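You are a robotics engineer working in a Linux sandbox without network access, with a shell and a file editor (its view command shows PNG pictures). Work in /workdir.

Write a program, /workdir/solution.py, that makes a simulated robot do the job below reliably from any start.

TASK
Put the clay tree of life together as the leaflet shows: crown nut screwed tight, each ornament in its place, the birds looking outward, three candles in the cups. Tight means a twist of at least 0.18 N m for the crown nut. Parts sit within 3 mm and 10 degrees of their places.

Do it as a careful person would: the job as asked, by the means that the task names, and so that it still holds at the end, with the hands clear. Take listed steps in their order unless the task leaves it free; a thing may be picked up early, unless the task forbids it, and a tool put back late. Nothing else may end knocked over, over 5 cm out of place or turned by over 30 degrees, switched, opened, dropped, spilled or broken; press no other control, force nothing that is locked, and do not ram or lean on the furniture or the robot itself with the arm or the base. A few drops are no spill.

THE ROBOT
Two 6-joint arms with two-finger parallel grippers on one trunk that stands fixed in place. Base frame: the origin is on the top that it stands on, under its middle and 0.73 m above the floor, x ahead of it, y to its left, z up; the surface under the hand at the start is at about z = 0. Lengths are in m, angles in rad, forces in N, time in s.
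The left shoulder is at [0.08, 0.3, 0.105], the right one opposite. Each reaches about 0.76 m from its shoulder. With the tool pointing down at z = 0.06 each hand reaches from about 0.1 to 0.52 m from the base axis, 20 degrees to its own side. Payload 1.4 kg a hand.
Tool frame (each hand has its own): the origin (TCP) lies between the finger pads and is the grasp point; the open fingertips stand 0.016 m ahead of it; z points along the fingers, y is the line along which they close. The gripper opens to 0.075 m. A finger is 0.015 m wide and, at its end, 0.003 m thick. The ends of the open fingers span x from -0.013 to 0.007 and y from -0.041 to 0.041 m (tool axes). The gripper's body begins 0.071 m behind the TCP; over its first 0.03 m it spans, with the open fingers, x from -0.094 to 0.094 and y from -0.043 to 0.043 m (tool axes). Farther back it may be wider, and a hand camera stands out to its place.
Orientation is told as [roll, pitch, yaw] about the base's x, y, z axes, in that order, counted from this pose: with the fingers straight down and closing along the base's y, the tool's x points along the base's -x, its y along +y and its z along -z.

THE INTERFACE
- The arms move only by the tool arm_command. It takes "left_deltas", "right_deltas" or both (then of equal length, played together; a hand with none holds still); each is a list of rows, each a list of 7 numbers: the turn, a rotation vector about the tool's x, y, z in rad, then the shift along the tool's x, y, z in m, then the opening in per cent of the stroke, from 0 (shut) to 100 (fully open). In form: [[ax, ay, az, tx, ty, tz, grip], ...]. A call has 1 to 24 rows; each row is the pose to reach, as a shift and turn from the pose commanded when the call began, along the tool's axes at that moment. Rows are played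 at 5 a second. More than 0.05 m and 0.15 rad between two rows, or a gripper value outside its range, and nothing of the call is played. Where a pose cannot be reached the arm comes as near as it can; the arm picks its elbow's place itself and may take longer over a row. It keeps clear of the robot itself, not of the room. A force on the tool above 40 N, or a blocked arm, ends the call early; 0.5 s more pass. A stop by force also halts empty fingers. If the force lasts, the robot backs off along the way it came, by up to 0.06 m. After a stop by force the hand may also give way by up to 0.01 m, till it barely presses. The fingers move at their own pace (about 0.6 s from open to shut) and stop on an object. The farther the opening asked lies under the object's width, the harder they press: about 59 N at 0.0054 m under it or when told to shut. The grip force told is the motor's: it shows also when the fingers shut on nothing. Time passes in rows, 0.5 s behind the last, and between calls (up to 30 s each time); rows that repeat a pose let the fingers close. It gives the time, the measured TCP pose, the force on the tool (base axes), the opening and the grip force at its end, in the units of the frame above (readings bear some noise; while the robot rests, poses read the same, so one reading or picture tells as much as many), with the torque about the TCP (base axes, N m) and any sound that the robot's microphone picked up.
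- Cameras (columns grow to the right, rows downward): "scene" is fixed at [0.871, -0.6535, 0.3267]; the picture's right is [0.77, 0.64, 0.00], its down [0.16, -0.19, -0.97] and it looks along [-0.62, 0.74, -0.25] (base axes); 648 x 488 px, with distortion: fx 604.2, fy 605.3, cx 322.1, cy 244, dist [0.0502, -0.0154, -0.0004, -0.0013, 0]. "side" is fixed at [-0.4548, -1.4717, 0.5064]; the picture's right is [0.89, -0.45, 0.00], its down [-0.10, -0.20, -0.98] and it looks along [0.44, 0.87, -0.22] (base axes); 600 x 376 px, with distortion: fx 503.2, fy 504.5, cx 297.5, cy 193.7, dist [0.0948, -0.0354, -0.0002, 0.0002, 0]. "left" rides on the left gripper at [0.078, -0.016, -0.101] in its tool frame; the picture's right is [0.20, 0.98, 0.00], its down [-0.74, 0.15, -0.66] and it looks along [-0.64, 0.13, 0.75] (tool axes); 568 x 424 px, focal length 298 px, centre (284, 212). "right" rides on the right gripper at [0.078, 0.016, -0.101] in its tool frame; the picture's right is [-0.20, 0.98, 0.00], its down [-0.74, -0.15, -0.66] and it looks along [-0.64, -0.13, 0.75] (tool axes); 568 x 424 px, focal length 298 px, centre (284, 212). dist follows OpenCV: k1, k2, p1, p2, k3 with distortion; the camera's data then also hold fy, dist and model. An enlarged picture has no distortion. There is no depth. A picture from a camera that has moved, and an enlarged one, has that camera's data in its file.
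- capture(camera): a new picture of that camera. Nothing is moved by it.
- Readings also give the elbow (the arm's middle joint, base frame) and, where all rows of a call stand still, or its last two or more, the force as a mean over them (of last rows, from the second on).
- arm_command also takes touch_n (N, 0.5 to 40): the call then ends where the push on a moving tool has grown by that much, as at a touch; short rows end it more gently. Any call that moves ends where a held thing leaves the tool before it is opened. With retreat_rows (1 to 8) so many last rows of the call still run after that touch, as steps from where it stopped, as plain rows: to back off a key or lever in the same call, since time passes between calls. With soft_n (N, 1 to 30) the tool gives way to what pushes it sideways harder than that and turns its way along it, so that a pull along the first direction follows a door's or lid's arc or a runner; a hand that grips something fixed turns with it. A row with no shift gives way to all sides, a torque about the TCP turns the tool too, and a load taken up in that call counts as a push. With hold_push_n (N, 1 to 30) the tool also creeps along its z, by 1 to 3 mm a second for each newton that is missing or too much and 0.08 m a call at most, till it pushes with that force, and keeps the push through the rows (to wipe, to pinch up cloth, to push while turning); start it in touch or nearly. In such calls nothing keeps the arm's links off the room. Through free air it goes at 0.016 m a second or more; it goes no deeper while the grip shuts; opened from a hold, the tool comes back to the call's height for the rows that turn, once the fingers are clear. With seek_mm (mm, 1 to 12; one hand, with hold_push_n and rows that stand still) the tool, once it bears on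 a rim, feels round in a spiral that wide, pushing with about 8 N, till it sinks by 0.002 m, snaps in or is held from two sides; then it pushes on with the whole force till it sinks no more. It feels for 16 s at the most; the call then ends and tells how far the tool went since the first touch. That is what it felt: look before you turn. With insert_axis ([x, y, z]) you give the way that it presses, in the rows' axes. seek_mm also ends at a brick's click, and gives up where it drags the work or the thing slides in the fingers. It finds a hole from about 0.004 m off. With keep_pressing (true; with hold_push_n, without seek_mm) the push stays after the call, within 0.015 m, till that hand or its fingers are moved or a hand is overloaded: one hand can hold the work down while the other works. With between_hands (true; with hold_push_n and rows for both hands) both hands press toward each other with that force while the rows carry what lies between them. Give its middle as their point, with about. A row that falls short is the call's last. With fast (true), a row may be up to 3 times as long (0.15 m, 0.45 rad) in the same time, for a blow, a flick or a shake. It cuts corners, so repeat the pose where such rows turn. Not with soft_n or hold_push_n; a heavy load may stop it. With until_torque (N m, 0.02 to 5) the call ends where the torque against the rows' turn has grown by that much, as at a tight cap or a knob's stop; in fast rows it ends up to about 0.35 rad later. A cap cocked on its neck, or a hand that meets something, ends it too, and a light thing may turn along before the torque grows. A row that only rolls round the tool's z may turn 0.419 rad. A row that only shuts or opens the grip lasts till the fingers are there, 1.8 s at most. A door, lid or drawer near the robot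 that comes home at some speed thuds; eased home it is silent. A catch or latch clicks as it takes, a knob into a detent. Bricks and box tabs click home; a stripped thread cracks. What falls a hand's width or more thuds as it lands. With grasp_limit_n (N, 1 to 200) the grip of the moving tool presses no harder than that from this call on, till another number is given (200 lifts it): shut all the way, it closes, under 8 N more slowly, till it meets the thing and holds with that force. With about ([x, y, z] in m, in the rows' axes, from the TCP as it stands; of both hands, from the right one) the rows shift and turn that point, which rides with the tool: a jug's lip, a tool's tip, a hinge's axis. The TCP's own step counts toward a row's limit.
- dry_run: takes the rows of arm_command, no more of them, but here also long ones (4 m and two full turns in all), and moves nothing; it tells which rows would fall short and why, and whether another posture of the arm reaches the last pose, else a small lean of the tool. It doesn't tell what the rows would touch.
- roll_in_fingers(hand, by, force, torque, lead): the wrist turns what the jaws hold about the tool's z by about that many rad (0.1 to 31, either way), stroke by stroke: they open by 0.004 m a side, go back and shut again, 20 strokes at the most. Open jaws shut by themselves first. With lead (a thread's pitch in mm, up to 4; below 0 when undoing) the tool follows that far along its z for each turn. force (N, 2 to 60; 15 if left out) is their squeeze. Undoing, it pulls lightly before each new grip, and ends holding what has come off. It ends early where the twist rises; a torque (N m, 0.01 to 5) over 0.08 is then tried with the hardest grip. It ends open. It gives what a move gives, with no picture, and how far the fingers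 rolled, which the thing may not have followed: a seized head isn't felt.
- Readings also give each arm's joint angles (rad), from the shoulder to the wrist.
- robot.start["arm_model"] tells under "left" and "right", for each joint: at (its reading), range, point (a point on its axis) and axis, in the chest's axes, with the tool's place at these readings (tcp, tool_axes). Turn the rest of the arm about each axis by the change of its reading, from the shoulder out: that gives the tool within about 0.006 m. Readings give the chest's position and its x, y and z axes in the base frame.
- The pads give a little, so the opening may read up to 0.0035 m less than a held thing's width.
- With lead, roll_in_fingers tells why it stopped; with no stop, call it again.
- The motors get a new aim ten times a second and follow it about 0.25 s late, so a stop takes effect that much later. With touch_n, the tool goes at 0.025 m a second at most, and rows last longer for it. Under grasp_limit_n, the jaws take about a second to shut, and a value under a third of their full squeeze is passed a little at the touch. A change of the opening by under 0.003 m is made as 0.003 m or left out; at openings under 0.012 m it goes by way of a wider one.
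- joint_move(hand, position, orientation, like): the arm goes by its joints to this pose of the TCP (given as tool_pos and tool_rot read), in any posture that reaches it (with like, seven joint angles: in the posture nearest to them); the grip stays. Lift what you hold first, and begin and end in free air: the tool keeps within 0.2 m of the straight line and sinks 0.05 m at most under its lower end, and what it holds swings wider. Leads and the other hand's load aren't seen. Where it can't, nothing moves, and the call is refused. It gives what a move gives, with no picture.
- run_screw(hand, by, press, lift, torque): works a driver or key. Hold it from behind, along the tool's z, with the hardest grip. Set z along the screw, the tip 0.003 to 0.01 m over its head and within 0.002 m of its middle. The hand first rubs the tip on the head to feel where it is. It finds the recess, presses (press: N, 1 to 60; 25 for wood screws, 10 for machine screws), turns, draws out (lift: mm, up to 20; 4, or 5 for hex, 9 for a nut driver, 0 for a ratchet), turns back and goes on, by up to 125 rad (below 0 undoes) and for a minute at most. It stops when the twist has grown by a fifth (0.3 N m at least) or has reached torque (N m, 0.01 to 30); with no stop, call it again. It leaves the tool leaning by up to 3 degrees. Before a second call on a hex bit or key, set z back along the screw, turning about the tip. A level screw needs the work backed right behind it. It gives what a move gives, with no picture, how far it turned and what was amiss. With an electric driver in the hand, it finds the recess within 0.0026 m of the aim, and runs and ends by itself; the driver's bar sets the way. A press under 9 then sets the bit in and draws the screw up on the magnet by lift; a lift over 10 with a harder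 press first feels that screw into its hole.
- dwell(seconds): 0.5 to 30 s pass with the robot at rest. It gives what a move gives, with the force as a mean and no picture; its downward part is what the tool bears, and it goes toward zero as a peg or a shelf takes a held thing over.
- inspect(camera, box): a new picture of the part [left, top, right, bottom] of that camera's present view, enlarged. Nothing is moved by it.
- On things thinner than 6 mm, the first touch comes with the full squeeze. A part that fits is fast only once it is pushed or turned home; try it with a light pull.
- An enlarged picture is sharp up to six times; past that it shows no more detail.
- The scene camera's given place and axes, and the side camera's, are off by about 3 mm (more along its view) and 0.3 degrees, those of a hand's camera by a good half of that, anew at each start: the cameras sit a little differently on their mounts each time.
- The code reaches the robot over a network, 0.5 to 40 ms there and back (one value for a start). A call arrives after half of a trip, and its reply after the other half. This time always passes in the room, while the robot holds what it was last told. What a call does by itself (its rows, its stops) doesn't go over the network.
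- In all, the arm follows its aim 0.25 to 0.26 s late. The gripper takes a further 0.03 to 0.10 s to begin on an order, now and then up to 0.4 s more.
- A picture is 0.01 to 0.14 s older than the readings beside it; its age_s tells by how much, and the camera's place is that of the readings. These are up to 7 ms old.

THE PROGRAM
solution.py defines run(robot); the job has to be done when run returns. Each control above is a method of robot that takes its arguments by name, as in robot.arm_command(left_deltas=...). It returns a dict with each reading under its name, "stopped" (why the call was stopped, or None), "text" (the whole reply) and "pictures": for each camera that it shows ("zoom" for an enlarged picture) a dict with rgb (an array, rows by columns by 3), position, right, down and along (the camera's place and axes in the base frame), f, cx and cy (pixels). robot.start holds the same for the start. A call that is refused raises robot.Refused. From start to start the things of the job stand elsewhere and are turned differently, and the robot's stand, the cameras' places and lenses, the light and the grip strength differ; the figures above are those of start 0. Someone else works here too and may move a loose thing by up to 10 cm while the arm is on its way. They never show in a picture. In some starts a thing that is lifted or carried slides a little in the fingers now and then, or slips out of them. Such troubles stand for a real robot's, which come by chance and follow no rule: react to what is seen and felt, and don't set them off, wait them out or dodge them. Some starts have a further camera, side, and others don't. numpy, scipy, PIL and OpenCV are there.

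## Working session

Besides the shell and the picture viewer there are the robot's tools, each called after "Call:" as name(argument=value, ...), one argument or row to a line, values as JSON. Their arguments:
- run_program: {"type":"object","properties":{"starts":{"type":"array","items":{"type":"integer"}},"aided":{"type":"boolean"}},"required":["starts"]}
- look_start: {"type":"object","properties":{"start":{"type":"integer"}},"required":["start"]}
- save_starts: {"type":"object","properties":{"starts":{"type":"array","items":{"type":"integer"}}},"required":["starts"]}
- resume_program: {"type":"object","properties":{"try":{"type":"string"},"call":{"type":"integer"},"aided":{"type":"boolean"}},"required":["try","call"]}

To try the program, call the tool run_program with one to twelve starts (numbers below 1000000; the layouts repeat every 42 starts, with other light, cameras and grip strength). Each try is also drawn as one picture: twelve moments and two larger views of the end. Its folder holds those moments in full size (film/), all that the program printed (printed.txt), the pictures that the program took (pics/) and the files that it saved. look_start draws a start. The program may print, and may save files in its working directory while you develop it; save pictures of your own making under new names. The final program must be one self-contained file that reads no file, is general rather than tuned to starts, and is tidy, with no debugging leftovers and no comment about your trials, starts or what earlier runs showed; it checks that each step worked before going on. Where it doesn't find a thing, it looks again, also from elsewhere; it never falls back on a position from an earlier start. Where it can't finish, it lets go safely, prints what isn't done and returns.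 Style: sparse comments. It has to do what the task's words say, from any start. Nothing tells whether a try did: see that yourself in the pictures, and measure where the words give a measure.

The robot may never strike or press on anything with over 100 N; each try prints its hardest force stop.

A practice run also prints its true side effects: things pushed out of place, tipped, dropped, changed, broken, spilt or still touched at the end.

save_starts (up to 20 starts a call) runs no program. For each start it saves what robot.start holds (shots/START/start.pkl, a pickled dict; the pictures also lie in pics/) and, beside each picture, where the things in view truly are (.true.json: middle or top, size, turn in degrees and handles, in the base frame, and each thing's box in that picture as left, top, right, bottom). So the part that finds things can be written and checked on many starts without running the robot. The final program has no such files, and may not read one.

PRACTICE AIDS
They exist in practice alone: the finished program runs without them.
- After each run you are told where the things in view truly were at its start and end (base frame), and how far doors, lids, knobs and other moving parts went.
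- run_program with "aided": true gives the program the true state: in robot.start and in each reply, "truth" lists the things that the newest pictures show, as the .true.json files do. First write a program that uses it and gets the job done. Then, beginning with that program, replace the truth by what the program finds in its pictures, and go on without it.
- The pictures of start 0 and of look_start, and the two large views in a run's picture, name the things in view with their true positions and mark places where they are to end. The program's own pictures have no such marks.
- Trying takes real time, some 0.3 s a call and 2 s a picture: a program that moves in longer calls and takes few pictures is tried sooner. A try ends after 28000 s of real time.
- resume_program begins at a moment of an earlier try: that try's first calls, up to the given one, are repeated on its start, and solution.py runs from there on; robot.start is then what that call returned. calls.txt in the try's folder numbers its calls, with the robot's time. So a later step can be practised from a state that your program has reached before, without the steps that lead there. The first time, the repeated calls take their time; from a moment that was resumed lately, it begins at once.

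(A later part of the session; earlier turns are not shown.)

```bash
cd /workdir && cat src/d_world.py src/e_arm.py
```

```text
# ---------------------------------------------------------------- kinds of things

class Field:
    """Distances from a shape, kept on a grid."""

    def __init__(self, shape, cell):
        points = np.vstack([p.points for p in shape])
        self.cell, self.low = cell, points.min(0) - 12 * cell
        solid = np.zeros(np.ceil(np.ptp(points, axis=0) / cell).astype(int) + 25, bool)
        for piece in shape:
            a = ((piece.points.min(0) - self.low) / cell).astype(int)
            b = ((piece.points.max(0) - self.low) / cell).astype(int) + 2
            X = np.moveaxis(np.mgrid[a[0]:b[0], a[1]:b[1], a[2]:b[2]], 0, -1) * cell + self.low
            depth = (X @ piece.planes[:, :3].T + piece.planes[:, 3]).max(-1)
            solid[a[0]:b[0], a[1]:b[1], a[2]:b[2]] |= depth < 0.35 * cell
        self.far = (distance_transform_edt(~solid) * cell).astype(np.float32)
        self.skin = np.argwhere(solid & (distance_transform_edt(solid) < 1.5)) * cell + self.low

    def __call__(self, X):
        at = (X - self.low) / self.cell
        inside = np.clip(at, 0, np.array(self.far.shape) - 1)
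        i = (inside + 0.5).astype(int)
        return self.far[i[..., 0], i[..., 1], i[..., 2]] + 0.8 * self.cell * np.abs(at - inside).max(-1)


def finger_balls():
    balls = []
    for z, x0, x1, thick in ((14.7, -5.5, 6, 2.6), (11.5, -9, 6.3, 3), (8, -12, 6.5, 3.4), (4, -15, 6.8, 3.8), (-1, -19, 7, 4.4),
                             (-7, -23, 7.5, 5.2), (-14, -29, 8, 6.4), (-22, -35, 8.6, 9), (-31, -44, 9.5, 12), (-42, -70, 11, 18),
                             (-55, -94, 14, 26)):
        for x in np.linspace(x0 + thick / 2, x1 - thick / 2, int((x1 - x0 - thick) / (thick + 2)) + 2):
            balls.append((x, thick / 2, z, thick / 2))
    return np.array(balls) * MM


FINGER_BALLS = finger_balls()
HAND = {1: finger(1), -1: finger(-1), 0: palm()}


def hand_balls(hand, opening):
    """Balls (x, y, z, radius) in the tool's frame that fill the fingers, the gripper and its camera."""
    s = SIDE[hand]
    body = [(x, y, -88, 19) for x in (-78, -55, -30, -4) for y in (-27, 0, 27)] + [(-44, 0, z, 34) for z in (-120, -150)]
    camera = [(x, -s * x / 5, -112, 9) for x in (5, 20, 35, 50)] + [(80, -s * 16, -108, 20)]
    one = FINGER_BALLS + [0, opening / 2, 0, 0]
    return np.vstack([np.array(camera + body) * MM, one, one * [1, -1, 1, 1]])


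def grips(centre, width, tilts, depths, frames=(np.eye(3),), ease=0.0):
    """Ways to hold a place (mm) on a part: tool pose in the part's frame, width, and how awkward each is.
    A tilt above 0 lowers the camera; depth is how far the place lies from the TCP toward the fingertips."""
    found = []
    for frame, tilt, depth in itertools.product(frames, tilts, depths):
        R = frame @ DOWN @ spin(1, -tilt * DEG)
        place = (np.array(centre) - R @ [-2 + depth / 6, 0, depth]) * MM
        found.append((pose(R, place), width * MM, ease + abs(tilt - 15) / 90 + (depth - min(depths)) / 20))
    return found


class Kind:
    """A sort of thing. Copies are its turns about z that look alike; rests and leans are the tilts (degrees) at which
    it may lie, leans only by chance; shank is the length (mm) that goes into its host. Laid tells how unwelcome
    each rest is for setting it down."""

    def __init__(self, name, shape, colour=None, cell=1.0, copies=1, holds=(), rests=(0,), leans=(), shank=0.0, squeeze=25):
        self.name, self.shape, self.colour = name, shape, colour
        self.shank, self.squeeze = shank * MM, squeeze
        self.points = np.vstack([p.points for p in shape])
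        self.centre = (self.points.min(0) + self.points.max(0)) / 2
        self.radius = float(np.linalg.norm(self.points - self.centre, axis=1).max())
        self.field = Field(shape, cell * MM)
        skin = self.field.skin
        self.area = 0.27 * len(skin) * (cell * MM) ** 2
        self.balls = skin[np.unique((skin / (3.5 * cell * MM + 0.002)).round(), axis=0, return_index=True)[1]]
        self.round = copies > 2
        self.copies = pose(spin(2, np.arange(copies) * 2 * np.pi / copies))
        self.rests = [self.resting(spin(0, tilt * DEG)) for tilt in rests]
        self.snap = 0.22 if leans else 0.4
        self.laid = np.array([{0: 6.0 * (shank == 15), 180: np.inf}.get(tilt, 0.5) for tilt in rests])
        self.attitudes = [self.resting(spin(2, yaw * DEG) @ spin(0, tilt * DEG)) for tilt in (*rests, *leans)
                          for yaw in range(0, 360 if tilt % 180 else 360 // copies, 15)]
        holds = [h for h in holds if self.closes(*h[:2])]
        self.grasps, self.widths, self.awkward = (np.array([h[i] for h in holds]) for i in range(3))

    def closes(self, G, width):
        balls = hand_balls("left", width + 4 * MM)
        return (self.field(apply(G, balls[:, :3])) - balls[:, 3]).min() > 0

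    def resting(self, R):
        """The pose in which it stands turned by R on the table, its middle over the origin."""
        middle = R @ self.centre
        return pose(R, [-middle[0], -middle[1], -(self.points @ R[2]).min()])

    def apart(self, A, B):
        """The angle between two attitudes, as far as they can be told apart."""
        if self.round:
            return angle(A[:3, 2], B[:3, 2])
        return norm(gap(self.like(A, B), B)[:3])

    def like(self, T, model):
        """Of the poses that look the same as T, the one that is turned most like the model."""
        M = T[:3, :3].T @ model[:3, :3]
        a, step = np.arctan2(M[1, 0] - M[0, 1], M[0, 0] + M[1, 1]), 2 * np.pi / len(self.copies)
        return T @ pose(spin(2, a if self.round else step * np.round(a / step)))

    def settled(self, T):
        """A measured pose made level and set on the table, where it nearly is so."""
        up, middle = T[2, :3], apply(T, self.centre)
        for rest in self.rests:
            true = rest[2, :3]
            if self.round:
                true = spin(2, np.arctan2(up[1], up[0]) - np.arctan2(true[1], true[0])) @ true
            if angle(true, up) < self.snap:
                T = nudged(T, np.r_[turn_of(swing(T[:3, :3] @ true, EZ)), 0, 0, 0], middle)
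        low = apply(T, self.points)[:, 2].min()
        return shifted(T, -low * EZ) if low < 0.004 else T


def make_kinds():
    steep, any_way = range(-60, 61, 10), [*range(-60, 61, 10), -135, -120, -105, -90, -75, 75, 90, 105, 120, 135]
    both = [spin(2, 0.0), spin(2, np.pi)]

    def across(slope):
        return [spin(1, -slope * DEG) @ spin(2, a) for a in (np.pi / 2, -np.pi / 2)]

    flat = [s * t for s in (-1, 1) for t in (50, 60, 70, 80, 90, 100)]
    perch = (grips((2, 0, 28.5), 14, range(-120, 121, 15), (3, 9), both)
             + grips((-16, 0, 37), 8.6, flat, (8, 11, 13), across(44), 0.2)
             + grips((2.5, 0, 26), 24.5, flat, (8, 11, 13), across(20), 0.6))
    ornament = dict(copies=24, shank=15)
    kinds = [
        Kind("foot", foot(), BLUE, 2, 2, holds=grips((0, 0, 112), 5.6, range(-90, 91, 10), (2,))
             + grips((0, 0, 112), 9, range(-90, 91, 10), (2,), [spin(2, np.pi / 2)]), squeeze=200),
        Kind("long bough", long_bough(), BLUE, 1.5, 2, leans=(90,), squeeze=200,
             holds=grips((48, 0, 31), 7, steep, (4,)) + grips((-48, 0, 31), 7, steep, (4,), ease=0.4)),
        Kind("short bough", short_bough(), BLUE, 1, 2, leans=(90,), holds=grips((0, 0, 14), 33.2, steep, (5, 9)), squeeze=40),
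        Kind("bead", bead(), ORANGE, copies=24, holds=grips((0, 0, 21), 34, any_way, (2, 8)), rests=(0, 90)),
        Kind("crown nut", nut(), YELLOW, copies=24, holds=grips((0, 0, 25), 30, any_way, (2, 8)), rests=(0, 90, 180), shank=10),
        Kind("candle", candle(), PURPLE, copies=24, rests=(0, 90), shank=16,
             holds=grips((0, 0, 46), 18, any_way, (3, 8, 11)) + grips((0, 0, 34), 18, steep, (3, 8, 11), ease=0.1)),
        Kind("pomegranate", pomegranate(), RED, holds=grips((0, 0, 26.6), 28, any_way, (3, 8)), rests=(0, 68), leans=(95, 146), **ornament),
        Kind("cactus", cactus(), GREEN, holds=grips((0, 0, 33), 24.5, any_way, (3, 8)), rests=(0, 91), leans=(128,), **ornament)]
    for name, colour in (("pink flower", PINK), ("orange flower", ORANGE)):
        kinds.append(Kind(name, flower(colour), colour, holds=grips((0, 0, 26.7), 29.5, any_way, (3, 8)),
                          rests=(0, 59, 93, 180), leans=(160,), **ornament))
    for name, colour in (("teal bird", TEAL), ("yellow bird", YELLOW)):
        kinds.append(Kind(name, bird(colour), colour, holds=perch, rests=(90, -90), leans=(0, 65, -65, 115, -115), shank=15))
    kinds += [Kind("leaflet", leaflet(), cell=4), Kind("pin rack", rack(60, 115), cell=2), Kind("candle rack", rack(30, 85), cell=2),
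              Kind("arm mount", arm_mount(), cell=3), Kind("pole", pole(), cell=4)]
    return {kind.name: kind for kind in kinds}


class Thing:
    """A thing on the table or on its host; one that was seen only once keeps that patch."""

    def __init__(self, kind, T=np.eye(4), glimpse=None):
        self.kind, self.pose, self.glimpse = kind, T, glimpse
        self.host = None

    @property
    def points(self):
        return apply(self.pose, self.kind.points)

    @property
    def centre(self):
        return apply(self.pose, self.kind.centre)

    @property
    def balls(self):
        return apply(self.pose, self.kind.balls)

    def carried_by(self, other):
        return self is other or (self.host is not None and self.host.carried_by(other))


def distances(things, X, radii):
    """How far each set of balls (X: sets, balls, 3) stays from the things; no more than 0.04 m is told."""
    flat = X.reshape(-1, 3)
    radii = np.broadcast_to(radii, X.shape[:-1]).ravel()
    least = np.full(len(flat), 0.04)
    low, high = (flat - radii[:, None] - 0.04).T.copy(), (flat + radii[:, None] + 0.04).T.copy()
    for thing in things:
        a, b = thing.points.min(0), thing.points.max(0)
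        i = np.flatnonzero((low[2] < b[2]) & (low[1] < b[1]) & (high[1] > a[1]) & (low[0] < b[0]) & (high[0] > a[0]))
        if len(i):
            least[i] = np.minimum(least[i], thing.kind.field(apply(inv(thing.pose), flat[i])) - radii[i])
    return least.reshape(X.shape[:-1]).min(-1)


LINK_RADII = np.array([40, 40, 48, 44, 36, 34, 34, 34, 42, 40, 38, 36]) * MM


def link_balls(points, axes):
    """Middles of the balls that fill upper arm, forearm and wrist, from the joints' points and axes."""
    def between(a, b, shares):
        return a[..., None, :] + np.array(shares)[:, None] * (b - a)[..., None, :]
    shoulder, elbow, knuckle, wrist = (points[..., j, :] for j in (1, 2, 3, 4))
    crook = elbow + 0.06 * np.cross(unit(knuckle - elbow), axes[..., 2, :])
    return np.concatenate([between(shoulder, elbow, (0.55, 0.77, 1)), between(crook, knuckle, np.linspace(0, 1, 6)),
                           between(knuckle, wrist, (0.5, 1)), (wrist + 0.044 * axes[..., 4, :])[..., None, :]], -2)


# ---------------------------------------------------------------- arms

STROKE = 0.075
FRICTION_LAG = np.array([0.7, 3.0, 2.5, 7.0, 6.5, 6.5]) * 1e-3
# What the readings hide: joint offsets, sag per N m, turn and shift of the camera, turn and shift of the base.
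FLAWS = np.r_[np.zeros(7), 1.1e-3, 1.1e-3, [0.012] * 3, np.zeros(12)]
FLAW_SPREAD = np.r_[[0.015] * 3, [0.05] * 3, 1e-5, 4e-4, 4e-4, [4e-3] * 3, [3e-3] * 3, [1.5e-3] * 3, [0.01] * 3, [8e-3] * 3]


def gravity_torques(hand, q):
    T, points, axes = chain(hand, q)
    masses = [(1, 1.4, (points[..., 1, :] + points[..., 2, :]) / 2), (2, 1.0, (points[..., 2, :] + points[..., 3, :]) / 2),
              (3, 0.8, (points[..., 3, :] + points[..., 4, :]) / 2), (5, 0.78, (T @ [-0.033, 0, -0.101, 1])[..., :3])]
    torques = np.zeros(np.shape(q))
    for last, mass, at in masses:
        lever = at[..., None, :] - points
        torques += (np.arange(6) <= last) * 9.81 * mass * (lever[..., 0] * axes[..., 1] - lever[..., 1] * axes[..., 0])
    return torques


class Arm:
    """One arm, moved and read in true joints and poses."""

    def __init__(self, robot, hand):
        self.robot, self.hand = robot, hand
        self.side = SIDE[hand]
        self.home = np.array([0.35 * self.side, -0.3, 1.5, 1.2, 0, 0])
        self.grip, self.load, self.held = STROKE, None, np.eye(4)
        self.bias, self.sense = np.zeros(6), np.zeros(6)
        self.reply = self.read(robot.start)
        self.aim = forward(hand, self.reading)
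        self.wide = View(robot.capture(camera=hand)["pictures"][hand])
        self.told_lens = inv(self.aim) @ self.wide.pose
        self.screen = painted(self.wide, self.fingers(self.aim), 1) >= 0
        self.window = ~grown(np.pad(self.screen[1:-1, 1:-1], 1, constant_values=True), 26)
        self.sightings = []
        self.assume(FLAWS)

    def assume(self, flaws):
        self.flaws = flaws
        self.lens = nudged(np.eye(4), flaws[12:18]) @ self.told_lens
        self.base = nudged(np.eye(4), flaws[18:], BASE[self.hand])

    def read(self, reply):
        R = Rotation.from_euler("xyz", reply[self.hand + "_tool_rot"]).as_matrix() @ DOWN
        self.reading = inverse(self.hand, pose(R, reply[self.hand + "_tool_pos"]))[0]
        self.opening = reply[self.hand + "_grip_width"]
        return reply

    def hidden(self, q):
        return self.flaws[:6] + self.flaws[6:12] * gravity_torques(self.hand, q)

    @property
    def q(self):
        return self.reading + self.hidden(self.reading)

    @property
    def tool(self):
        return self.forward(self.q)

    def forward(self, q):
        return self.base @ forward(self.hand, q)

    def solve(self, T):
        q, room = inverse(self.hand, inv(self.base) @ T)
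        told = q - self.flaws[:6]
        return q, np.minimum(room, np.minimum(told - JOINT_LOW, JOINT_HIGH - told).min(-1))

    def balls(self, q, opening):
        """Middles and radii of the balls that fill links and hand, with a margin for all but the fingers."""
        T, points, axes = chain(self.hand, q)
        hand = hand_balls(self.hand, opening)
        X = np.concatenate([link_balls(points, axes), apply(T, hand[:, :3])], -2)
        return apply(self.base, X), np.r_[LINK_RADII + 0.008, hand[:, 3] + np.clip(hand[:, 3] - 0.005, 0, 0.005)]

    def fingers(self, tool=None):
        tool = self.tool if tool is None else tool
        return [(shape, tool @ pose(None, [0, side * self.opening / 2, 0])) for side, shape in HAND.items()]

    def look(self, around=None, margin=0.0):
        """A picture, enlarged on the given points if there are any."""
        if around is None:
            view = View(self.robot.capture(camera=self.hand)["pictures"][self.hand])
        else:
            X, size = np.maximum(apply(inv(self.tool @ self.lens), around), [-9, -9, 0.03]), self.wide.size
            uv = np.clip(self.wide.pixels(X), 0, size)
            share = np.clip(((np.ptp(uv, axis=0) + 2 * margin * self.wide.f / X[:, 2].mean()) / size).max(), 1 / 6, 1)
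            low = np.clip((uv.min(0) + uv.max(0) - share * size) / 2, 0, (1 - share) * size)
            box = [int(v) for v in np.r_[low, low + share * size]]
            view = View(self.robot.inspect(camera=self.hand, box=box)["pictures"]["zoom"])
        self.reading = inverse(self.hand, view.pose @ inv(self.told_lens))[0]
        view.pose = self.camera(self.reading)
        return view

    def camera(self, reading):
        return self.forward(reading + self.hidden(reading)) @ self.lens

    def has_in_view(self, cameras, X):
        """Which points each camera pose shows from near by, clear of the open hand and of the picture's edges."""
        local = apply(inv(cameras), X)
        at = np.clip(self.wide.pixels(local), 0, self.wide.size - 1).astype(int)
        return self.window[at[..., 1], at[..., 0]] & (local[..., 2] > 0.1) & (np.linalg.norm(local, axis=-1) < 0.58)

    def jump(self, q):
        """Goes to a posture by the robot's own path, which also sets the command anew."""
        told = q - self.hidden(q)
        self.sense = np.sign(told - self.reading)
        self.aim = forward(self.hand, told)
        angles = Rotation.from_matrix(self.aim[:3, :3] @ DOWN).as_euler("xyz")
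        self.read(self.robot.joint_move(hand=self.hand, position=self.aim[:3, 3].tolist(), orientation=angles.tolist(),
                                        like=joints_to_reading(self.hand, told)))
        self.bias = np.zeros(6)

    def send(self, aims, **options):
        """Plays commanded tool poses; tells whether they ran to their end."""
        for first in range(0, len(aims), 24):
            part = aims[first:first + 24]
            rows = [[*turn_of(D[:3, :3]).tolist(), *D[:3, 3].tolist(), float(np.clip(100 * self.grip / STROKE, 0, 100))]
                    for D in inv(self.aim) @ np.array(part)]
            self.reply = self.read(self.robot.arm_command(**{self.hand + "_deltas": rows}, **options))
            self.aim = part[-1]
            if self.reply["stopped"]:
                self.aim = forward(self.hand, self.reading + self.bias)
                return False
        return True

    def follow(self, postures, pace=1.0, rest=1, free=True, **options):
        """Goes through postures, ahead of the joints' friction. Only a move that ends in free air shows the sag."""
        corners = np.vstack([self.q, postures])
        path = np.vstack([np.linspace(a, b, int(np.abs(b - a).max() / 0.02) + 1, endpoint=False)
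                          for a, b in zip(corners, corners[1:])] + [corners[-1]])
        T = forward(self.hand, path)
        turns = Rotation.from_matrix(T[1:, :3, :3] @ np.swapaxes(T[:-1, :3, :3], 1, 2)).magnitude()
        effort = np.max([np.linalg.norm(np.diff(T[:, :3, 3], axis=0), axis=1) / 0.042, turns / 0.118,
                         np.abs(np.diff(path, axis=0)).max(1) / 0.16], 0)
        done = np.r_[0, np.cumsum(effort / pace + 1e-9)]
        for count in itertools.count(1):
            steps = np.minimum(1, np.minimum(np.arange(1, count + 1) * 0.6, np.arange(count, 0, -1) * 0.4))
            if steps.sum() >= done[-1]:
                break
        rows = np.array([np.interp(np.cumsum(steps) / steps.sum() * done[-1], done, joint) for joint in path.T]).T
        rows -= self.hidden(rows - self.flaws[:6])
        aims, anchor = [], self.reading
        for q in rows:
            moved = ((q - anchor) * self.sense > 0) | (np.abs(q - anchor) > 0.3 * FRICTION_LAG)
            self.sense, anchor = np.where(moved, np.sign(q - anchor), self.sense), np.where(moved, q, anchor)
            aims.append(forward(self.hand, np.clip(anchor + self.bias + FRICTION_LAG * self.sense, JOINT_LOW, JOINT_HIGH)))
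        whole = self.send(aims + aims[-1:] * rest, **options)
        if whole and free:
            self.bias += 0.7 * np.clip(anchor - self.reading, -0.05, 0.05)
        return whole

    def line(self, T, pace=0.5, about=None, **options):
        """Goes straight to a tool pose; about is a point of the tool that is to move straight."""
        start, about = self.tool, np.zeros(3) if about is None else about
        x = np.r_[gap(start, T)[:3], apply(T, about) - apply(start, about)]
        count = int(max(norm(x[:3]) / 0.05, norm(x[3:]) / 0.008)) + 1
        poses = np.array([nudged(start, x * k / count, apply(start, about)) for k in range(1, count + 1)])
        return self.follow(np.clip(self.solve(poses)[0], JOINT_LOW, JOINT_HIGH), pace, **options)

    def settle(self, T, tolerance, about=None, tries=3):
        about = np.zeros(3) if about is None else about
        for _ in range(tries):
            if norm(apply(T, about) - apply(self.tool, about)) < tolerance and norm(gap(self.tool, T)[:3]) < 0.03:
                break
            if not self.line(T, 0.4, about):
                return False
        return True

    def jaws(self, opening, squeeze=None, rows=1):
        self.grip = min(opening, STROKE)
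        self.send([self.aim] * rows, **({} if squeeze is None else {"grasp_limit_n": squeeze}))


def calibrate(arm, foot, movable):
    """Finds the arm's flaws from its sightings (joint readings, the foot's pose in the camera's frame, weights, and where
    the foot stood, None if where it is now). Returns the foot's pose, which may shift only if it is movable, and the
    worst of the sightings' misses, in standard deviations."""
    readings, seen, weights, stood = zip(*arm.sightings)
    readings, middle = np.array(readings), pose(None, foot.kind.centre)
    torques, seen = gravity_torques(arm.hand, readings), np.array(seen) @ middle
    whitening = np.swapaxes(np.linalg.cholesky(inv(inv(weights) + inv(information(2.5e-3, 6e-4)))), 1, 2)
    spread = np.r_[FLAW_SPREAD, np.array([0.3, 0.05, 0.05]) * (1 if movable else 1e-4)]

    def placed(x):
        return nudged(foot.pose, np.r_[0, 0, x[24:], 0])

    def misses(y):
        x = y * spread
        arm.assume(FLAWS + x[:24])
        found = arm.forward(readings + arm.flaws[:6] + arm.flaws[6:12] * torques) @ arm.lens @ seen
        true = np.array([placed(x) if T is None else T for T in stood]) @ middle
        off = np.c_[Rotation.from_matrix((found @ inv(true))[:, :3, :3]).as_rotvec(), (found - true)[:, :3, 3]]
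        off = (whitening @ off[..., None])[..., 0]
        return np.r_[(off / (1 + (off ** 2).sum(1, keepdims=True) / 40) ** 0.25).ravel(), y]

    y = least_squares(misses, np.r_[(arm.flaws - FLAWS) / FLAW_SPREAD, 0, 0, 0], max_nfev=15).x
    worst = np.linalg.norm(misses(y)[:-len(y)].reshape(-1, 6), axis=1).max()
    return placed(y * spread), worst
```

```bash
cd /workdir && cat src/f_plan.py; cat tools/harness.py
```

```text
# ---------------------------------------------------------------- planning

BACK = 0.045
SLACK = 0.015
JOINT_EFFORT = np.array([1.5, 1.5, 1.2, 0.7, 0.7, 0.5])


class Limb:
    """An arm in some postures, as an obstacle."""
    colour = None

    def __init__(self, arm, postures, margin):
        X, radii = arm.balls(np.array(postures), arm.opening)
        keep = (radii > 0.008) | (np.arange(len(radii)) % 3 == 0)
        self.middles, self.radii = X[:, keep].reshape(-1, 3), np.tile(radii[keep] + margin, len(X))
        self.points = np.vstack([self.middles - 0.09, self.middles + 0.09])

    def field(self, X):
        return np.concatenate([(cdist(x, self.middles) - self.radii).min(1) for x in np.array_split(X, len(X) // 4000 + 1)])


class Unseen:
    """The room that unknown things might fill: under a floor, and beyond the fence round the kit or else far ahead."""
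    name, colour, points = "unseen", None, np.array([[-2, -2, 0], [2, 2, 0.3]])

    def __init__(self):
        self.floor, self.fence = -1.0, None

    def beyond(self, X):
        return (X[..., :2] @ self.fence[:, :2].T + self.fence[:, 2]).max(-1)

    def field(self, X):
        z = X[:, 2]
        far = 0.87 * (0.43 - X[:, 0]) + 0.5 * z if self.fence is None else 0.8 * z + 0.6 * (0.06 - self.beyond(X))
        return np.minimum(np.maximum(far, z - 0.29), z - self.floor)


def clearance(arm, Q, opening, things, load=None):
    """How far links, hand and load (a kind, its pose in the tool's frame) keep from things, table and upper arm."""
    X, radii = arm.balls(Q, opening)
    body = slice(len(LINK_RADII) - 2, len(LINK_RADII) + 19)
    own = (np.linalg.norm(X[:, body, None] - X[:, None, :3], axis=-1) - radii[body, None] - radii[:3]).min((1, 2))
    least = np.min([distances(things, X, radii), 2.5 * (X[..., 2] - radii).min(1) + 0.001, own], 0)
    if load is not None:
        X = apply(arm.forward(Q) @ load[1], load[0].balls)
        least = np.min([least, distances(things, X, 0.002), X[..., 2].min(1)], 0)
    return least


def stations(arm, kind, poses, rise, things, grasps=None, widths=None, wanted=None):
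    """For each grasp and each pose of a part, the cost of taking it there and lifting it by rise, or the reverse."""
    grasps, widths = (kind.grasps, kind.widths) if grasps is None else (grasps, widths)
    tools = poses[None] @ grasps[:, None]
    stops = [tools, tools @ pose(None, -BACK * EZ), shifted(tools, rise * EZ)]
    Q, room = arm.solve(np.array(stops))
    room = room.min(0)
    ok = (room > 0.01) & (np.abs(Q - Q[0]).max((0, -1)) < 1.0)
    if wanted is not None:
        ok &= wanted[:, None]
    clear = np.zeros(ok.shape)
    for width in np.unique(widths):
        pick = np.nonzero(ok & (widths == width)[:, None])
        least = np.full(len(pick[0]), 0.04)
        for stop, share, opening in ((0, 1, SLACK), (1, 0.45, SLACK), (1, 1, SLACK), (2, 0.4, 0), (2, 1, 0)):
            live = least > 0.0005
            if live.any():
                q = (1 - share) * Q[0][pick][live] + share * Q[stop][pick][live]
                least[live] = np.minimum(least[live], clearance(arm, q, width + opening, things))
        clear[pick] = least
    reach = np.linalg.norm(tools[..., :2, 3] - arm.base[:2, 3], axis=-1)
    cost = 0.04 / np.maximum(room, 0.01) + 0.005 / np.maximum(clear, 5e-4) + 0.15 * np.abs(Q[0, ..., 4]) + 0.04 * Q[0, ..., 5] ** 2
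    return np.where(clear > 0.0005, cost + 3 * np.maximum(reach - 0.42, 0), np.inf)


def find_path(arm, goal, opening, things, load, rng):
    """Postures that lead to the goal at a safe distance from everything, or None."""
    ends = np.array([arm.q, goal])
    tips, tight = arm.forward(ends)[:, :3, 3], clearance(arm, ends, opening, things, load)

    def free(Q):
        away = cdist(arm.forward(Q)[:, :3, 3], tips)
        need = np.minimum((np.minimum(0.6 * tight, tight) - 0.001 + 0.18 * away).min(1), 0.022)
        return clearance(arm, Q, opening, things, load) > need

    def passable(a, b):
        Q = np.linspace(a, b, int(norm((b - a) * JOINT_EFFORT) / 0.045) + 3)[1:-1]
        return free(Q[::4]).all() and free(Q).all()

    if passable(*ends):
        return ends[1:]
    for count, spread in ((60, 0.15), (150, 0.3), (400, 0.6)):
        along = np.clip(rng.uniform(-0.4, 1.4, (count, 1)), 0, 1)
        nodes = ends[0] + along * (ends[1] - ends[0]) + rng.normal(size=(count, 6)) * rng.uniform(0, spread, (count, 1))
        nodes[:, 1] -= rng.uniform(0, 2 * spread + 0.2, count)
        nodes = np.clip(nodes, JOINT_LOW + 0.12, JOINT_HIGH - 0.12)
        nodes = np.vstack([ends, nodes[free(nodes) & (arm.solve(arm.forward(nodes))[1] > 0.03)]])
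        lengths = cdist(nodes * JOINT_EFFORT, nodes * JOINT_EFFORT) + 0.1
        tried = np.zeros(lengths.shape, bool)
        for _ in range(2 * count):
            far, before = dijkstra(lengths, indices=1, return_predecessors=True)
            if far[0] > 1e3:
                break
            way = [0]
            while way[-1] != 1:
                way.append(before[way[-1]])
            for a, b in zip(way, way[1:]):
                if not tried[a, b] and not passable(nodes[a], nodes[b]):
                    lengths[a, b] = lengths[b, a] = 1e6
                    break
                tried[a, b] = True
            else:
                return nodes[way[1:]]
    return None


# ---- development harness
import pickle, time, base64, zlib, os, sys, traceback
np.set_printoptions(precision=1, suppress=True, linewidth=190)
SHOTS = []; T00 = time.time(); JOB = None; DRAW = True
LOG = open('log.txt', 'w')
def log(*a): print(*a, file=LOG, flush=True)
def draw(view, items, name):
    SHOTS.append(name)
    if not DRAW: return
    im = view.rgb[:, :, ::-1].astype(np.uint8).copy()
    for k, (s, T) in enumerate(items):
        h = view.hands + [o for j, (s2, P) in enumerate(list(items)) if j != k for o in outlines(view, s2, P)]
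        X, n, a, b = contour(view, s, T, h, 5)
        for p in view.pixels(X): cv2.circle(im, (int(p[0] * 16 - 8), int(p[1] * 16 - 8)), 14, (255, 255, 255), -1, cv2.LINE_AA, 4)
    cv2.imwrite(f"d{len(SHOTS):04d}_{name.replace(' ', '_')}.jpg", im, [cv2.IMWRITE_JPEG_QUALITY, 80])
class Counted:
    def __init__(s, robot): s._r = robot; s.n = 0; s.t = 0; s.pics = 0
    def __getattr__(s, k):
        f = getattr(s._r, k)
        if k in ('start', 'Refused'): return f
        def g(**kw):
            r = f(**kw); s.n += 1; s.t = r.get('time_s', s.t); s.last = r; s.pics += k in ('capture', 'inspect')
            if r.get('stopped'): log('   !! STOP', s.n, r['stopped'])
            for l in r.get('text', '').split('\n'):
                if 'sound' in l or 'heard' in l: log('   !! SOUND', s.n, l)
            return r
        return g
def save_state(job, name):
    ix = lambda t: job.things.index(t) if t in job.things else None
    st = dict(things=[(t.kind.name, t.pose, ix(t.host)) for t in job.things], fixtures=[(t.kind.name, t.pose) for t in job.fixtures], fence=job.unseen.kind.fence,
              parts=[(ix(p.part), p.seat) for p in job.steps], flags={k: getattr(job, k) for k in ('surveyed', 'stand_chosen', 'tight', 'lost_at')},
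              arms=[{k: v for k, v in a.__dict__.items() if k in ('flaws', 'aim', 'bias', 'sense', 'grip', 'told_lens', 'sightings', 'held', 'screen', 'window')} for a in job.arms],
              loads=[ix(a.load) for a in job.arms], call=job.robot.n, rng=job.rng.bit_generator.state)
    pickle.dump(st, open(f'state_{job.robot.n:04d}_{name.replace(" ", "_")}.pkl', 'wb'))
def load_state(job, st):
    job.things = [Thing(job.kinds[n], T) for n, T, h in st['things']]; job.fixtures = [Thing(job.kinds[n], T) for n, T in st['fixtures']]
    job.unseen.kind.fence = st['fence']; at = lambda k: None if k is None else job.things[k]
    for t, s in zip(job.things, st['things']): t.host = at(s[2])
    for p, (k, seat) in zip(job.steps, st['parts']):
        p.part = at(k)
        if p.name in ('foot', 'crown nut'): p.seat = seat
    job.foot = job.things[0]; job.__dict__.update(st['flags']); job.rng.bit_generator.state = st['rng']
    for a, d, k in zip(job.arms, st['arms'], st['loads']): a.__dict__.update(d); a.assume(a.flaws); a.load = at(k)
    job.robot.n = st['call'] + 2
_recognise = recognise
def recognise(patches, kinds, others):
    r = _recognise(patches, kinds, others); score, kind, T = r
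    name = f"rec{len(patches)} {kind.name if kind else None} {score:.2f}"
    if kind:
        draw(patches[-1].view, [(kind.shape, T)], name)
        log('     ', len(SHOTS), name, apply(T, kind.centre) * 1e3, 'tilt', round(angle(T[:3, 2], EZ) / DEG), 'low', round(apply(T, kind.points)[:, 2].min() * 1e3, 1))
    return r
_find_board = find_board
def find_board(views, masks, corners, places):
    score, T = _find_board(views, masks, corners, places); log('   board', corners[2] * 1e3, round(score, 2), T[:3, 3] * 1e3, round(heading(T) / DEG, 1))
    return score, T
_find_disc = find_disc
def find_disc(view):
    r = _find_disc(view); log('      disc', round(r[0], 2), r[1] * 1e3); return r
_calibrate = calibrate
def calibrate(arm, foot, movable):
    r = _calibrate(arm, foot, movable); log('      calib', arm.hand, len(arm.sightings), 'worst', round(r[1], 1), r[0][:3, 3] * 1e3); return r
_fit = Table.fit
def fit(self, views, thing, belief, reaches):
    f = _fit(self, views, thing, belief, reaches); who = sys._getframe(1).f_code.co_name; c = thing.kind.centre
    if who != 'spot_foot' or f.score > 0.5:
        n0 = len(SHOTS) + 1
        if who != 'anchored' or f.score < 0.4:
            for v in (views[-1:] if who == 'locate' else views if who != 'follow_host' or f.score < 0.4 else []): draw(v, [(thing.kind.shape, f.pose)], f'{who} {thing.kind.name} {f.score:.2f}')
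        P = thing.kind.like(f.pose, thing.pose)
        log('      ', who, thing.kind.name, len(views), round(f.score, 2), 'deg', gap(thing.pose, P)[:3] / DEG, 'mm', (apply(P, c) - thing.centre) * 1e3, f'd{n0}' if len(SHOTS) >= n0 else '', f'c{self.robot.n}')
    return f
Table.fit = fit
def traced(cls, name, before=None, after=None):
    f = getattr(cls, name)
    def g(*a, **k):
        if before: before(*a, **k)
        r = f(*a, **k)
        if after: after(r, *a, **k)
        return r
    setattr(cls, name, g)
def stamp(job): return f'[call {job.robot.n} t {job.robot.t:.0f} real {time.time() - T00:.0f}]'
def tiltof(G): return round(angle(G[:3, 2], -EZ) / DEG)
for _n in ('begin', 'fill', 'stand_foot', 'screw', 'straighten', 'review', 'recover'):
    traced(Job, _n, lambda job, place, _n=_n: (log(_n.upper(), place.name, stamp(job)), save_state(job, _n + '_' + place.name)))
traced(Job, 'carry', lambda job, leg: log('  carry', leg.thing.kind.name, leg.thing.centre * 1e3, 'tilt', round(angle(leg.thing.pose[:3, 2], EZ) / DEG), leg.arm.hand, 'cost', round(leg.cost, 2), 'w', leg.width * 1e3, 'in part', tiltof(leg.grasp), 'on table', tiltof(leg.thing.pose @ leg.grasp), '->', leg.end.name, leg.end.pose[:3, 3] * 1e3, stamp(job)))
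traced(Job, 'choose_stand', None, lambda r, job: log('  stand', job.foot.pose[:3, 3] * 1e3, round(heading(job.foot.pose) / DEG), '->', job.steps[0].seat[:3, 3] * 1e3, round(heading(job.steps[0].seat) / DEG)))
traced(Job, 'bear', None, lambda r, job, arm, goal, h, *a, **k: log('    bear', round(h * 1e3, 1), 'off', (arm.load.pose[:3, 3] - goal[:3, 3] - h * EZ) * 1e3, 'tilt', round(angle(arm.load.pose[:3, 2], goal[:3, 2]) / DEG, 1), 'F', arm.reply[arm.hand + '_ft_force'], 'w', round(arm.opening * 1e3, 1)))
traced(Job, 'post', None, lambda r, job, arm, point, *a: log('    post', len(r), ((r[-1].tool @ r[-1].lens)[:3, 3] - point) * 1e3, 'own', ((arm.tool @ arm.lens)[:3, 3] - point) * 1e3, stamp(job)))
traced(Job, 'best_stroke', None, lambda r, job, thing, *a: log('    stroke', r[0].hand, 'w', r[2] * 1e3, 'tilt', tiltof(r[1]), 'by', round(r[3] / DEG)))
traced(Job, 'swivel', None, lambda r, job, arm, start, axis, a, *_, **k: log('    swivel', round(a / DEG), 'F', arm.reply[arm.hand + '_ft_force'], 'T', arm.reply[arm.hand + '_wrist_torque'], 'z', round(arm.tool[2, 3] * 1e3, 1)) if a else None)
traced(Job, 'thread_left', None, lambda r, job, *a: log('    thread left', round(r * 1e3, 2), stamp(job)))
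for _n in ('search', 'find_foot', 'learn_both', 'lay_aside', 'check', 'set_down', 'insert', 'descend'): traced(Job, _n, lambda job, *a, _n=_n: log('   ', _n, stamp(job)))
traced(Job, 'search', None, lambda r, job, *a: log('   searched: missing', [k.name for k in job.missing()], 'unsure', [t.kind.name for t in job.things if t.glimpse], stamp(job)))
_pinch = Hands.pinch
def pinch(arm, width, squeeze):
    try: _pinch(arm, width, squeeze)
    finally: log('    pinch', round(width * 1e3, 1), '->', round(arm.opening * 1e3, 1), arm.reply[arm.hand + '_gripper_force'])
Hands.pinch = staticmethod(pinch)
def _tinit(self, *a): Exception.__init__(self, *a); log('  !! TROUBLE', type(self).__name__, *a, [f.name for f in traceback.extract_stack()[-7:-1] if f.name != 'g'], stamp(JOB))
Trouble.__init__ = _tinit
def setup(robot):
    global JOB
    JOB = job = Job(Counted(robot))
    if STATE: load_state(job, pickle.loads(zlib.decompress(base64.b64decode(STATE))))
    return job
def run(robot):
    job = setup(robot)
    try: job.work()
    finally:
        job.finish(); save_state(job, 'end'); print(stamp(job), 'pics', job.robot.pics)
```

```bash
cd /workdir && cat src/g_eyes.py
```

```text
# ---------------------------------------------------------------- moving about and looking

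WIDE, NARROW = (12, 8, 5, 3, 2, 1), (6, 4, 2, 1, 0.6)
LOOKOUTS = [(0.22, 0.08), (0.42, 0.1), (0.32, 0.34), (0.2, 0.5), (0.42, 0.4), (0.15, 0.2)]


class Trouble(Exception):
    """A step did not go as planned."""


class NoWay(Trouble):
    """No safe move was found, and nothing has moved."""


class Table:
    """The arms and the things on the table, as far as they are known. Shades only keep the arms away."""

    def __init__(self, robot):
        self.robot = robot
        self.rng = np.random.default_rng(1)
        self.kinds = make_kinds()
        self.kit = []
        self.arms = [Arm(robot, hand) for hand in HANDS]
        self.foot = Thing(self.kinds["foot"], pose(spin(2, -np.pi / 2), [0.3, 0, 0]))
        self.things, self.fixtures, self.shades, self.unseen = [self.foot], [], [], Thing(Unseen())
        self.glances, self.lost_at = [], self.foot.centre

    def other(self, arm):
        return self.arms[arm is self.arms[0]]

    def fixed(self):
        mounts = [Thing(self.kinds["arm mount"], arm.base @ pose(None, BASE[arm.hand])) for arm in self.arms]
        return mounts + [Thing(self.kinds["pole"])] + self.fixtures

    def standing(self, *without):
        return self.fixed() + [t for t in self.things if not any(t.carried_by(w) for w in without)]

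    def obstacles(self, *without):
        return self.standing(*without) + self.shades + [self.unseen]

    def neighbour(self, arm, postures=None, margin=0.015):
        other = self.other(arm)
        return [Thing(Limb(other, [other.q] if postures is None else postures, margin))]

    @contextmanager
    def wary(self, floor):
        """Keeps the arms above what may stand anywhere."""
        before, self.unseen.kind.floor = self.unseen.kind.floor, floor
        try:
            yield
        finally:
            self.unseen.kind.floor = before

    def move(self, thing, T):
        change = T @ inv(thing.pose)
        for t in self.things:
            if t.carried_by(thing):
                t.pose = change @ t.pose
                t.pose[:3, :3] = turn(turn_of(t.pose[:3, :3]))

    def forget(self, thing):
        self.lost_at = thing.centre * [1, 1, 0]
        self.things = [t for t in self.things if t is self.foot or not t.carried_by(thing)]

    def follow_up(self, arm, whole):
        """After a move: the load has gone along, unless it has left the fingers."""
        if arm.load:
            thing = arm.load
            self.move(thing, arm.tool @ arm.held)
            if not whole:
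                arm.jaws(0, rows=5)
            if arm.opening < 0.001:
                arm.load = None
                self.forget(thing)
                raise Trouble(f"the {thing.kind.name} left the fingers")
        if not whole:
            raise Trouble("the arm was stopped")

    def travel(self, arm, q, may_clear=True):
        """Moves an arm to a posture; the other arm goes home first if it is in the way and may be sent."""
        load, opening = arm.load and (arm.load.kind, arm.held), arm.opening if arm.load else arm.grip
        if may_clear and distances(self.neighbour(arm, margin=0.05), *arm.balls(np.linspace(arm.q, q, 8), opening)).min() < 0.02:
            self.park(self.other(arm))
        path = find_path(arm, q, opening, self.obstacles(arm.load) + self.neighbour(arm), load, self.rng)
        if path is not None:
            self.follow_up(arm, arm.follow(path, rest=2))
        elif may_clear:
            self.park(self.other(arm))
            self.travel(arm, q, False)
        else:
            raise NoWay("no free way for the arm")

    def park(self, arm):
        if np.abs(arm.q - arm.home).max() > 0.1:
            self.travel(arm, arm.home, False)

    def visit(self, arm, q, opening=STROKE, may_clear=True):
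        """Takes an empty hand to a posture and opens it as soon as there is room; tells whether there was a way."""
        if clearance(arm, arm.q[None], opening, self.standing())[0] > 0.005:
            arm.grip = opening
        try:
            self.travel(arm, q, may_clear)
        except NoWay:
            return False
        if arm.grip != opening:
            arm.jaws(opening)
        return True

    def viewpoints(self, arm, target, near, far, without=(), steep=(25, 90), beside=None, count=4000):
        """Postures in which the camera has the target in plain view, and the directions it looks along.
        The other arm is taken to be at home unless its postures are given."""
        rng, out = self.rng, target - BASE[arm.hand]
        slope = np.arcsin(rng.uniform(*np.sin(np.radians(steep)), count))
        R = spin(2, rng.normal(np.arctan2(out[1], out[0]), 1.2, count)) @ spin(1, np.pi / 2 + slope)
        R = R @ spin(2, rng.normal(np.pi / 2, 1.0, count))
        eyes = target - R[..., 2] * rng.uniform(near, far, (count, 1))
        Q, room = arm.solve(pose(R @ spin(0, -rng.uniform(0.2, 0.35, count)), eyes) @ inv(arm.lens))
        Q, eyes = Q[room > 0.1][:count // 8], eyes[room > 0.1][:count // 8]
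        if not len(Q):
            return Q, eyes
        beside = [self.other(arm).home] if beside is None else beside
        rays = unit(eyes - target)
        sight = target + rays[:, None] * np.geomspace(0.012, 0.85 * np.linalg.norm(eyes - target, axis=1), 24).T[..., None]
        links = arm.balls(Q, STROKE)[0][:, :len(LINK_RADII) - 3]
        ok = np.linalg.norm(sight[:, :, None] - links[:, None], axis=-1).min((1, 2)) > 0.07
        ok &= distances(self.standing(*without) + self.neighbour(arm, beside[:1], -0.004), sight, 0.0) > 0.005
        ok &= clearance(arm, Q, STROKE, self.obstacles() + self.neighbour(arm, beside)) > 0.025
        return Q[ok], -rays[ok]

    def look(self, arm, around=None, margin=0.0):
        view = arm.look(around, margin)
        view.hands = [o for a in self.arms for shape, T in a.fingers() for o in outlines(view, shape, T)]
        return view

    def around(self, point, radius, without=None):
        """Shapes and poses of the parts near a point."""
        return [(t.kind.shape, t.pose) for t in self.things if t is not without and norm(t.centre - point) < t.kind.radius + radius]

    def fit(self, views, thing, belief, reaches):
        if thing.kind.round:
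            belief, axis = belief.copy(), thing.pose[:3, 2]
            belief[:3, :3] = inv(inv(belief[:3, :3]) + 0.05 * np.outer(axis, axis))
        return Fit(views, thing.kind, thing.pose, belief, self.around(thing.centre, thing.kind.radius + 0.08, thing), reaches)

    # ------------------------------------------------------------ the foot, and the arms' flaws

    def glance(self, arm, point):
        """A wide picture of a point from above, as far as the arm can get one."""
        Q, rays = self.viewpoints(arm, point, 0.28, 0.55, self.things, (45, 90))
        if len(Q):
            self.visit(arm, Q[np.argmin(np.linalg.norm((Q - arm.q) * JOINT_EFFORT, axis=1) + 3 * rays[:, 2])])
        return self.look(arm)

    def spot_foot(self, arm, view):
        """Looks straight at the foot if the picture shows it, and takes its pose from there."""
        foot, before, fits = self.foot, self.foot.pose, []
        score, spot = find_disc(view)
        if score < 0.2 or spot[1] * arm.side < -0.15:
            return False
        if not arm.has_in_view(view.pose, foot.kind.balls + spot).all():
            spot = find_disc(self.glance(arm, spot))[1]
        view = self.look(arm, foot.kind.points + spot, 0.02)
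        for yaw in heading(before) + np.radians(np.arange(-75, 91, 15)):
            self.move(foot, pose(spin(2, yaw), spot))
            fits.append(self.fit([view], foot, information([0.05, 0.05, 0.3], [0.015, 0.015, 0.002]), WIDE))
        best = max(fits, key=lambda fit: fit.score)
        found = foot.kind.like(levelled(best.pose, foot.kind.centre / 4), before)
        moved = best.score > 0.5 and np.abs(apply(found, foot.kind.points) - apply(before, foot.kind.points)).max() > 0.004
        self.move(foot, found if moved else before)
        return best.score > 0.5

    def find_foot(self):
        """Looks for the foot where it was, then along the table."""
        arms = sorted((arm for arm in self.arms if not arm.load), key=lambda arm: norm(BASE[arm.hand] - self.foot.centre))
        spots = [(arm, self.foot.centre * [1, 1, 0]) for arm in arms]
        spots += [(arm, np.array([x, y * arm.side, 0])) for x, y in LOOKOUTS for arm in arms]
        with self.wary(0.155):
            if not any(self.spot_foot(arm, self.glance(arm, spot)) for arm, spot in spots * 2):
                raise Trouble("the foot is not to be found")

    def learn(self, arm, movable, count):
        """Learns the arm's flaws by looking at the foot from many sides; tells whether the sightings agree."""
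        foot, visited, wanted = self.foot, [], len(arm.sightings) + count
        self.park(self.other(arm))
        for _ in range(2 * count + 1):
            Q = np.vstack([self.viewpoints(arm, foot.centre, 0.2, far, [foot], (20, 90))[0] for far in (0.3, 0.45, 0.7)])
            if len(arm.sightings) == wanted or not len(Q):
                break
            distance = np.linalg.norm((arm.forward(Q) @ arm.lens)[:, :3, 3] - foot.centre, axis=1)
            tips = arm.forward(Q)[:, :3, 3]
            merit = -4 * distance - 0.15 * np.linalg.norm((Q - arm.q) * JOINT_EFFORT, axis=1)
            merit -= 1.0 * ((tips[:, 2] < 0.18) & (np.linalg.norm((tips - foot.centre)[:, :2], axis=1) < 0.16))
            if visited:
                merit += cdist(Q * [2, 1, 1, 1.3, 1.3, 0.6], np.array(visited) * [2, 1, 1, 1.3, 1.3, 0.6]).min(1)
            visited.append(Q[np.argmax(merit)])
            if self.visit(arm, visited[-1]):
                view = self.look(arm, foot.points, 0.01 if len(arm.sightings) > 1 else 0.05)
                fit = self.fit([view], foot, information(0.12, 0.04), (35, 25, 16, 10, 6, 4, 2, 1))
                if fit.score < 0.25:
                    return False
                if fit.score > 0.45:
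                    arm.sightings.append([arm.reading, inv(view.pose) @ fit.pose, fit.weights, None])
                    stand, worst = calibrate(arm, foot, movable)
                    if worst > 6:
                        return False
                    self.move(foot, stand)
        return len(arm.sightings) >= 4

    def learn_both(self, count):
        """Both arms learn from the foot; they start afresh if it has not stood still meanwhile."""
        for _ in range(4):
            near, far = sorted(self.arms, key=lambda arm: norm(BASE[arm.hand] - self.foot.centre))
            before = [(arm.flaws, len(arm.sightings)) for arm in self.arms]
            if self.learn(near, True, count) and self.learn(far, False, count) and self.learn(near, False, 1):
                for sighting in near.sightings + far.sightings:
                    sighting[3] = self.foot.pose if sighting[3] is None else sighting[3]
                return
            for arm, (flaws, kept) in zip(self.arms, before):
                arm.assume(flaws)
                del arm.sightings[kept:]
            self.find_foot()
        raise Trouble("the foot could not be seen well enough")

    # ------------------------------------------------------------ searching

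    def patches(self, arm, view, shrink, point, without=None):
        screens = arm.fingers() + [(t.kind.shape, t.pose) for t in self.fixtures if t.kind.name == "leaflet"]
        view.slack = 0.0015
        return find_patches(view, self.around(point, 2, without), screens, shrink, view.scale(point))

    def close_up(self, arm, points, kinds, without=None):
        """The patches that might be one of the kinds, in an enlarged picture of these points."""
        view, middle = self.look(arm, points, 0.022), (points.min(0) + points.max(0)) / 2
        reach = (0.5 * np.ptp(points, axis=0).max() + 0.015) * view.scale(middle)
        return [p for p in self.patches(arm, view, 4, middle, without)
                if any(p.might_be(k) for k in kinds) and norm(p.middle - view.project(middle)) < reach][:4]

    def identify(self, arm, patch, kinds):
        """Adds the thing that a patch of a wide picture shows, if it is of one of the kinds."""
        rays = patch.view.direction(patch.pixels)
        points = patch.view.pose[:3, 3] + rays * norm(patch.point - patch.view.pose[:3, 3])
        others = self.around(patch.point, 0.2)
        found = [(*recognise([p], [k for k in kinds if p.might_be(k)], others), p) for p in self.close_up(arm, points, kinds)]
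        for score, kind, T, patch in sorted(found, key=lambda f: -f[0]):
            if score > 0.55 and np.mean(distances(self.things, apply(T, kind.balls)[:, None], 0.0) < 0.001) < 0.1:
                self.things.append(Thing(kind, kind.settled(T), patch))
                return

    def confirm(self, arm, thing):
        """Holds a second view against the first. A thing that it does not bear out is forgotten."""
        first, others = thing.glimpse, self.around(thing.centre, 0.2, thing)
        kinds = [k for k in self.missing(True) if first.might_be(k)]
        found = [recognise([first, second], [k for k in kinds if second.might_be(k)], others)
                 for second in self.close_up(arm, thing.points, [thing.kind], thing)]
        score, kind, T = max(found, key=lambda f: f[0], default=(0, None, None))
        if score > 0.6:
            thing.kind, thing.pose, thing.glimpse = kind, kind.settled(T), None
        else:
            self.things.remove(thing)

    def missing(self, sure=False):
        """The kinds of which the table has too few."""
        found = [t.kind for t in self.things if not (sure and t.glimpse)]
        return [kind for kind in dict.fromkeys(self.kit) if found.count(kind) < self.kit.count(kind)]

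    @staticmethod
    def shows(arm, cameras, X, before):
        """Which points the cameras show from above, and from another direction than before."""
        rays = unit(X - cameras[..., None, :3, 3])
        return arm.has_in_view(cameras, X) & (rays[..., 2] < -0.55) & ((rays * before).sum(-1) < 0.93)

    def next_view(self, X, worth, before):
        """Sends an arm where most of the points' worth is in view. Points that no arm gets to see lose worth."""
        best = (0, None, None)
        for arm in self.arms:
            chance = worth ** 2 * (np.linalg.norm(X - BASE[arm.hand], axis=1) < 0.66) + 1e-12
            for k in self.rng.choice(len(X), 3, p=chance / chance.sum()):
                Q = self.viewpoints(arm, X[k], 0.22, 0.5, self.things, (35, 90), count=2000)[0][:80]
                if not len(Q):
                    worth[k] *= 0.6
                    continue
                gain = self.shows(arm, arm.forward(Q) @ arm.lens, X, before) @ worth
                gain = gain / (2.5 + np.linalg.norm((Q - arm.q) * JOINT_EFFORT, axis=1))
                best = max(best, (gain.max(), arm, Q[np.argmax(gain)]), key=lambda b: b[0])
        return best[1] if best[1] and self.visit(*best[1:]) else None

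    def search(self, near, spread):
        """Looks over the table, beginning round a point, till every part of the kit is seen from two sides."""
        cells = np.mgrid[0.0:0.68:0.03, -0.75:0.68:0.03, 0.015:0.02].reshape(3, -1).T
        cells = cells[distances([t for t in self.fixed() if "rack" not in t.kind.name], cells[:, None], 0.0) > 0.006]
        worth, leads = 1 / (1 + (np.linalg.norm(cells - near, axis=1) / spread) ** 3), np.zeros(len(cells))
        for _ in range(45):
            if not self.missing(True):
                break
            unsure = [t for t in self.things if t.glimpse]
            X = np.vstack([cells] + [t.centre for t in unsure])
            before = np.vstack([0 * cells] + [t.glimpse.view.direction(t.glimpse.middle) for t in unsure])
            worth /= worth.max()
            wanted = (worth + leads) * (1 if self.missing() else 0.001)
            wanted, start = np.r_[wanted, np.full(len(unsure), 10.0)], wanted + 1e-15
            arm = self.next_view(X, wanted, before)
            fade = wanted[:len(cells)] / start
            if arm:
                view = self.look(arm)
                self.glances.append((arm, arm.reading, view))
                shown = self.shows(arm, view.pose, X, before)
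                sight = X[:, None] + np.linspace(0.03, 0.5, 16)[:, None] * (view.pose[:3, 3] - X[:, None])
                fade *= np.where(shown, np.where(distances(self.things + self.fixtures, sight, 0.0) > 0.008, 0.03, 0.4), 1)[:len(cells)]
            worth, leads = worth * fade, leads * fade * 0.8
            if arm:
                for k, thing in enumerate(unsure, len(cells)):
                    if shown[k] and distances([t for t in self.things if t is not thing], sight[k:k + 1], 0.0)[0] > 0.008:
                        self.confirm(arm, thing)
                for point in self.scan(arm, view, cells):
                    leads[np.argmin(np.linalg.norm(cells - point, axis=1))] = 6
        self.things = [t for t in self.things if not t.glimpse or t.kind in self.missing(True)]

    def scan(self, arm, view, cells):
        """Identifies what is new in a wide picture; returns the places of patches at its edges."""
        leads = []
        for patch in self.patches(arm, view, 1, view.pose[:3, 3] * [1, 1, 0]):
            kinds = [k for k in self.missing(True) if patch.might_be(k)]
            known = distances(self.things, patch.point[None, None], 0.0)[0] < 0.001
            if kinds and not known and np.linalg.norm(cells - patch.point, axis=1).min() < 0.04:
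                if self.shows(arm, view.pose, patch.point[None], 0)[0]:
                    self.identify(arm, patch, kinds)
                else:
                    leads.append(patch.point)
        return leads

    def find_fixtures(self):
        """Finds the leaflet and the racks in the wide pictures taken so far."""
        for arm, reading, view in self.glances:
            view.pose = arm.camera(reading)
        views, masks, self.fixtures = [g[2] for g in self.glances], [g[0].screen for g in self.glances], []
        for name, least in (("leaflet", 0.15), ("pin rack", 0.55), ("candle rack", 0.55)):
            kind = self.kinds[name]
            (x0, y0, _), (x1, y1, top) = kind.points.min(0), kind.points.max(0)
            near, far, low = (0.4, 0.15, 0.002) if name == "leaflet" else (0.1, x1, top)
            corners = np.array([(x0, y0, low), (x0, y1, low), (far, y1, top), (far, y0, top)])
            spots = np.mgrid[near:0.66:0.009, -0.7:0.6:0.009, 0:1].reshape(3, -1).T
            spots = spots[distances([self.foot] + self.fixtures, spots[:, None] + corners / 2 - [0, 0, 0.003], 0.0) > 0.005]
            score, T = find_board(views, masks, corners, pose(np.tile(np.eye(3), (len(spots), 1, 1)), spots))
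            if score > least:
                self.fixtures.append(Thing(kind, T))

    def fence_in(self):
        self.unseen.kind.fence = ConvexHull(np.vstack([t.points for t in self.standing()])[:, :2]).equations

    def survey(self):
        """Finds the foot, learns the arms by it, then finds the fixtures and the parts."""
        with self.wary(0.155):
            for (x, y), arm in itertools.product(LOOKOUTS[2::-1], self.arms):
                view = self.glance(arm, np.array([x, y * arm.side, 0]))
                self.glances.append((arm, arm.reading, view))
            self.move(self.foot, pose(self.foot.pose[:3, :3], max((find_disc(g[2]) for g in self.glances), key=lambda f: f[0])[1]))
        self.find_foot()
        with self.wary(0.085):
            self.learn_both(6)
            self.find_fixtures()
            self.search(self.foot.centre, 0.45)
        self.find_fixtures()
        self.fence_in()
```

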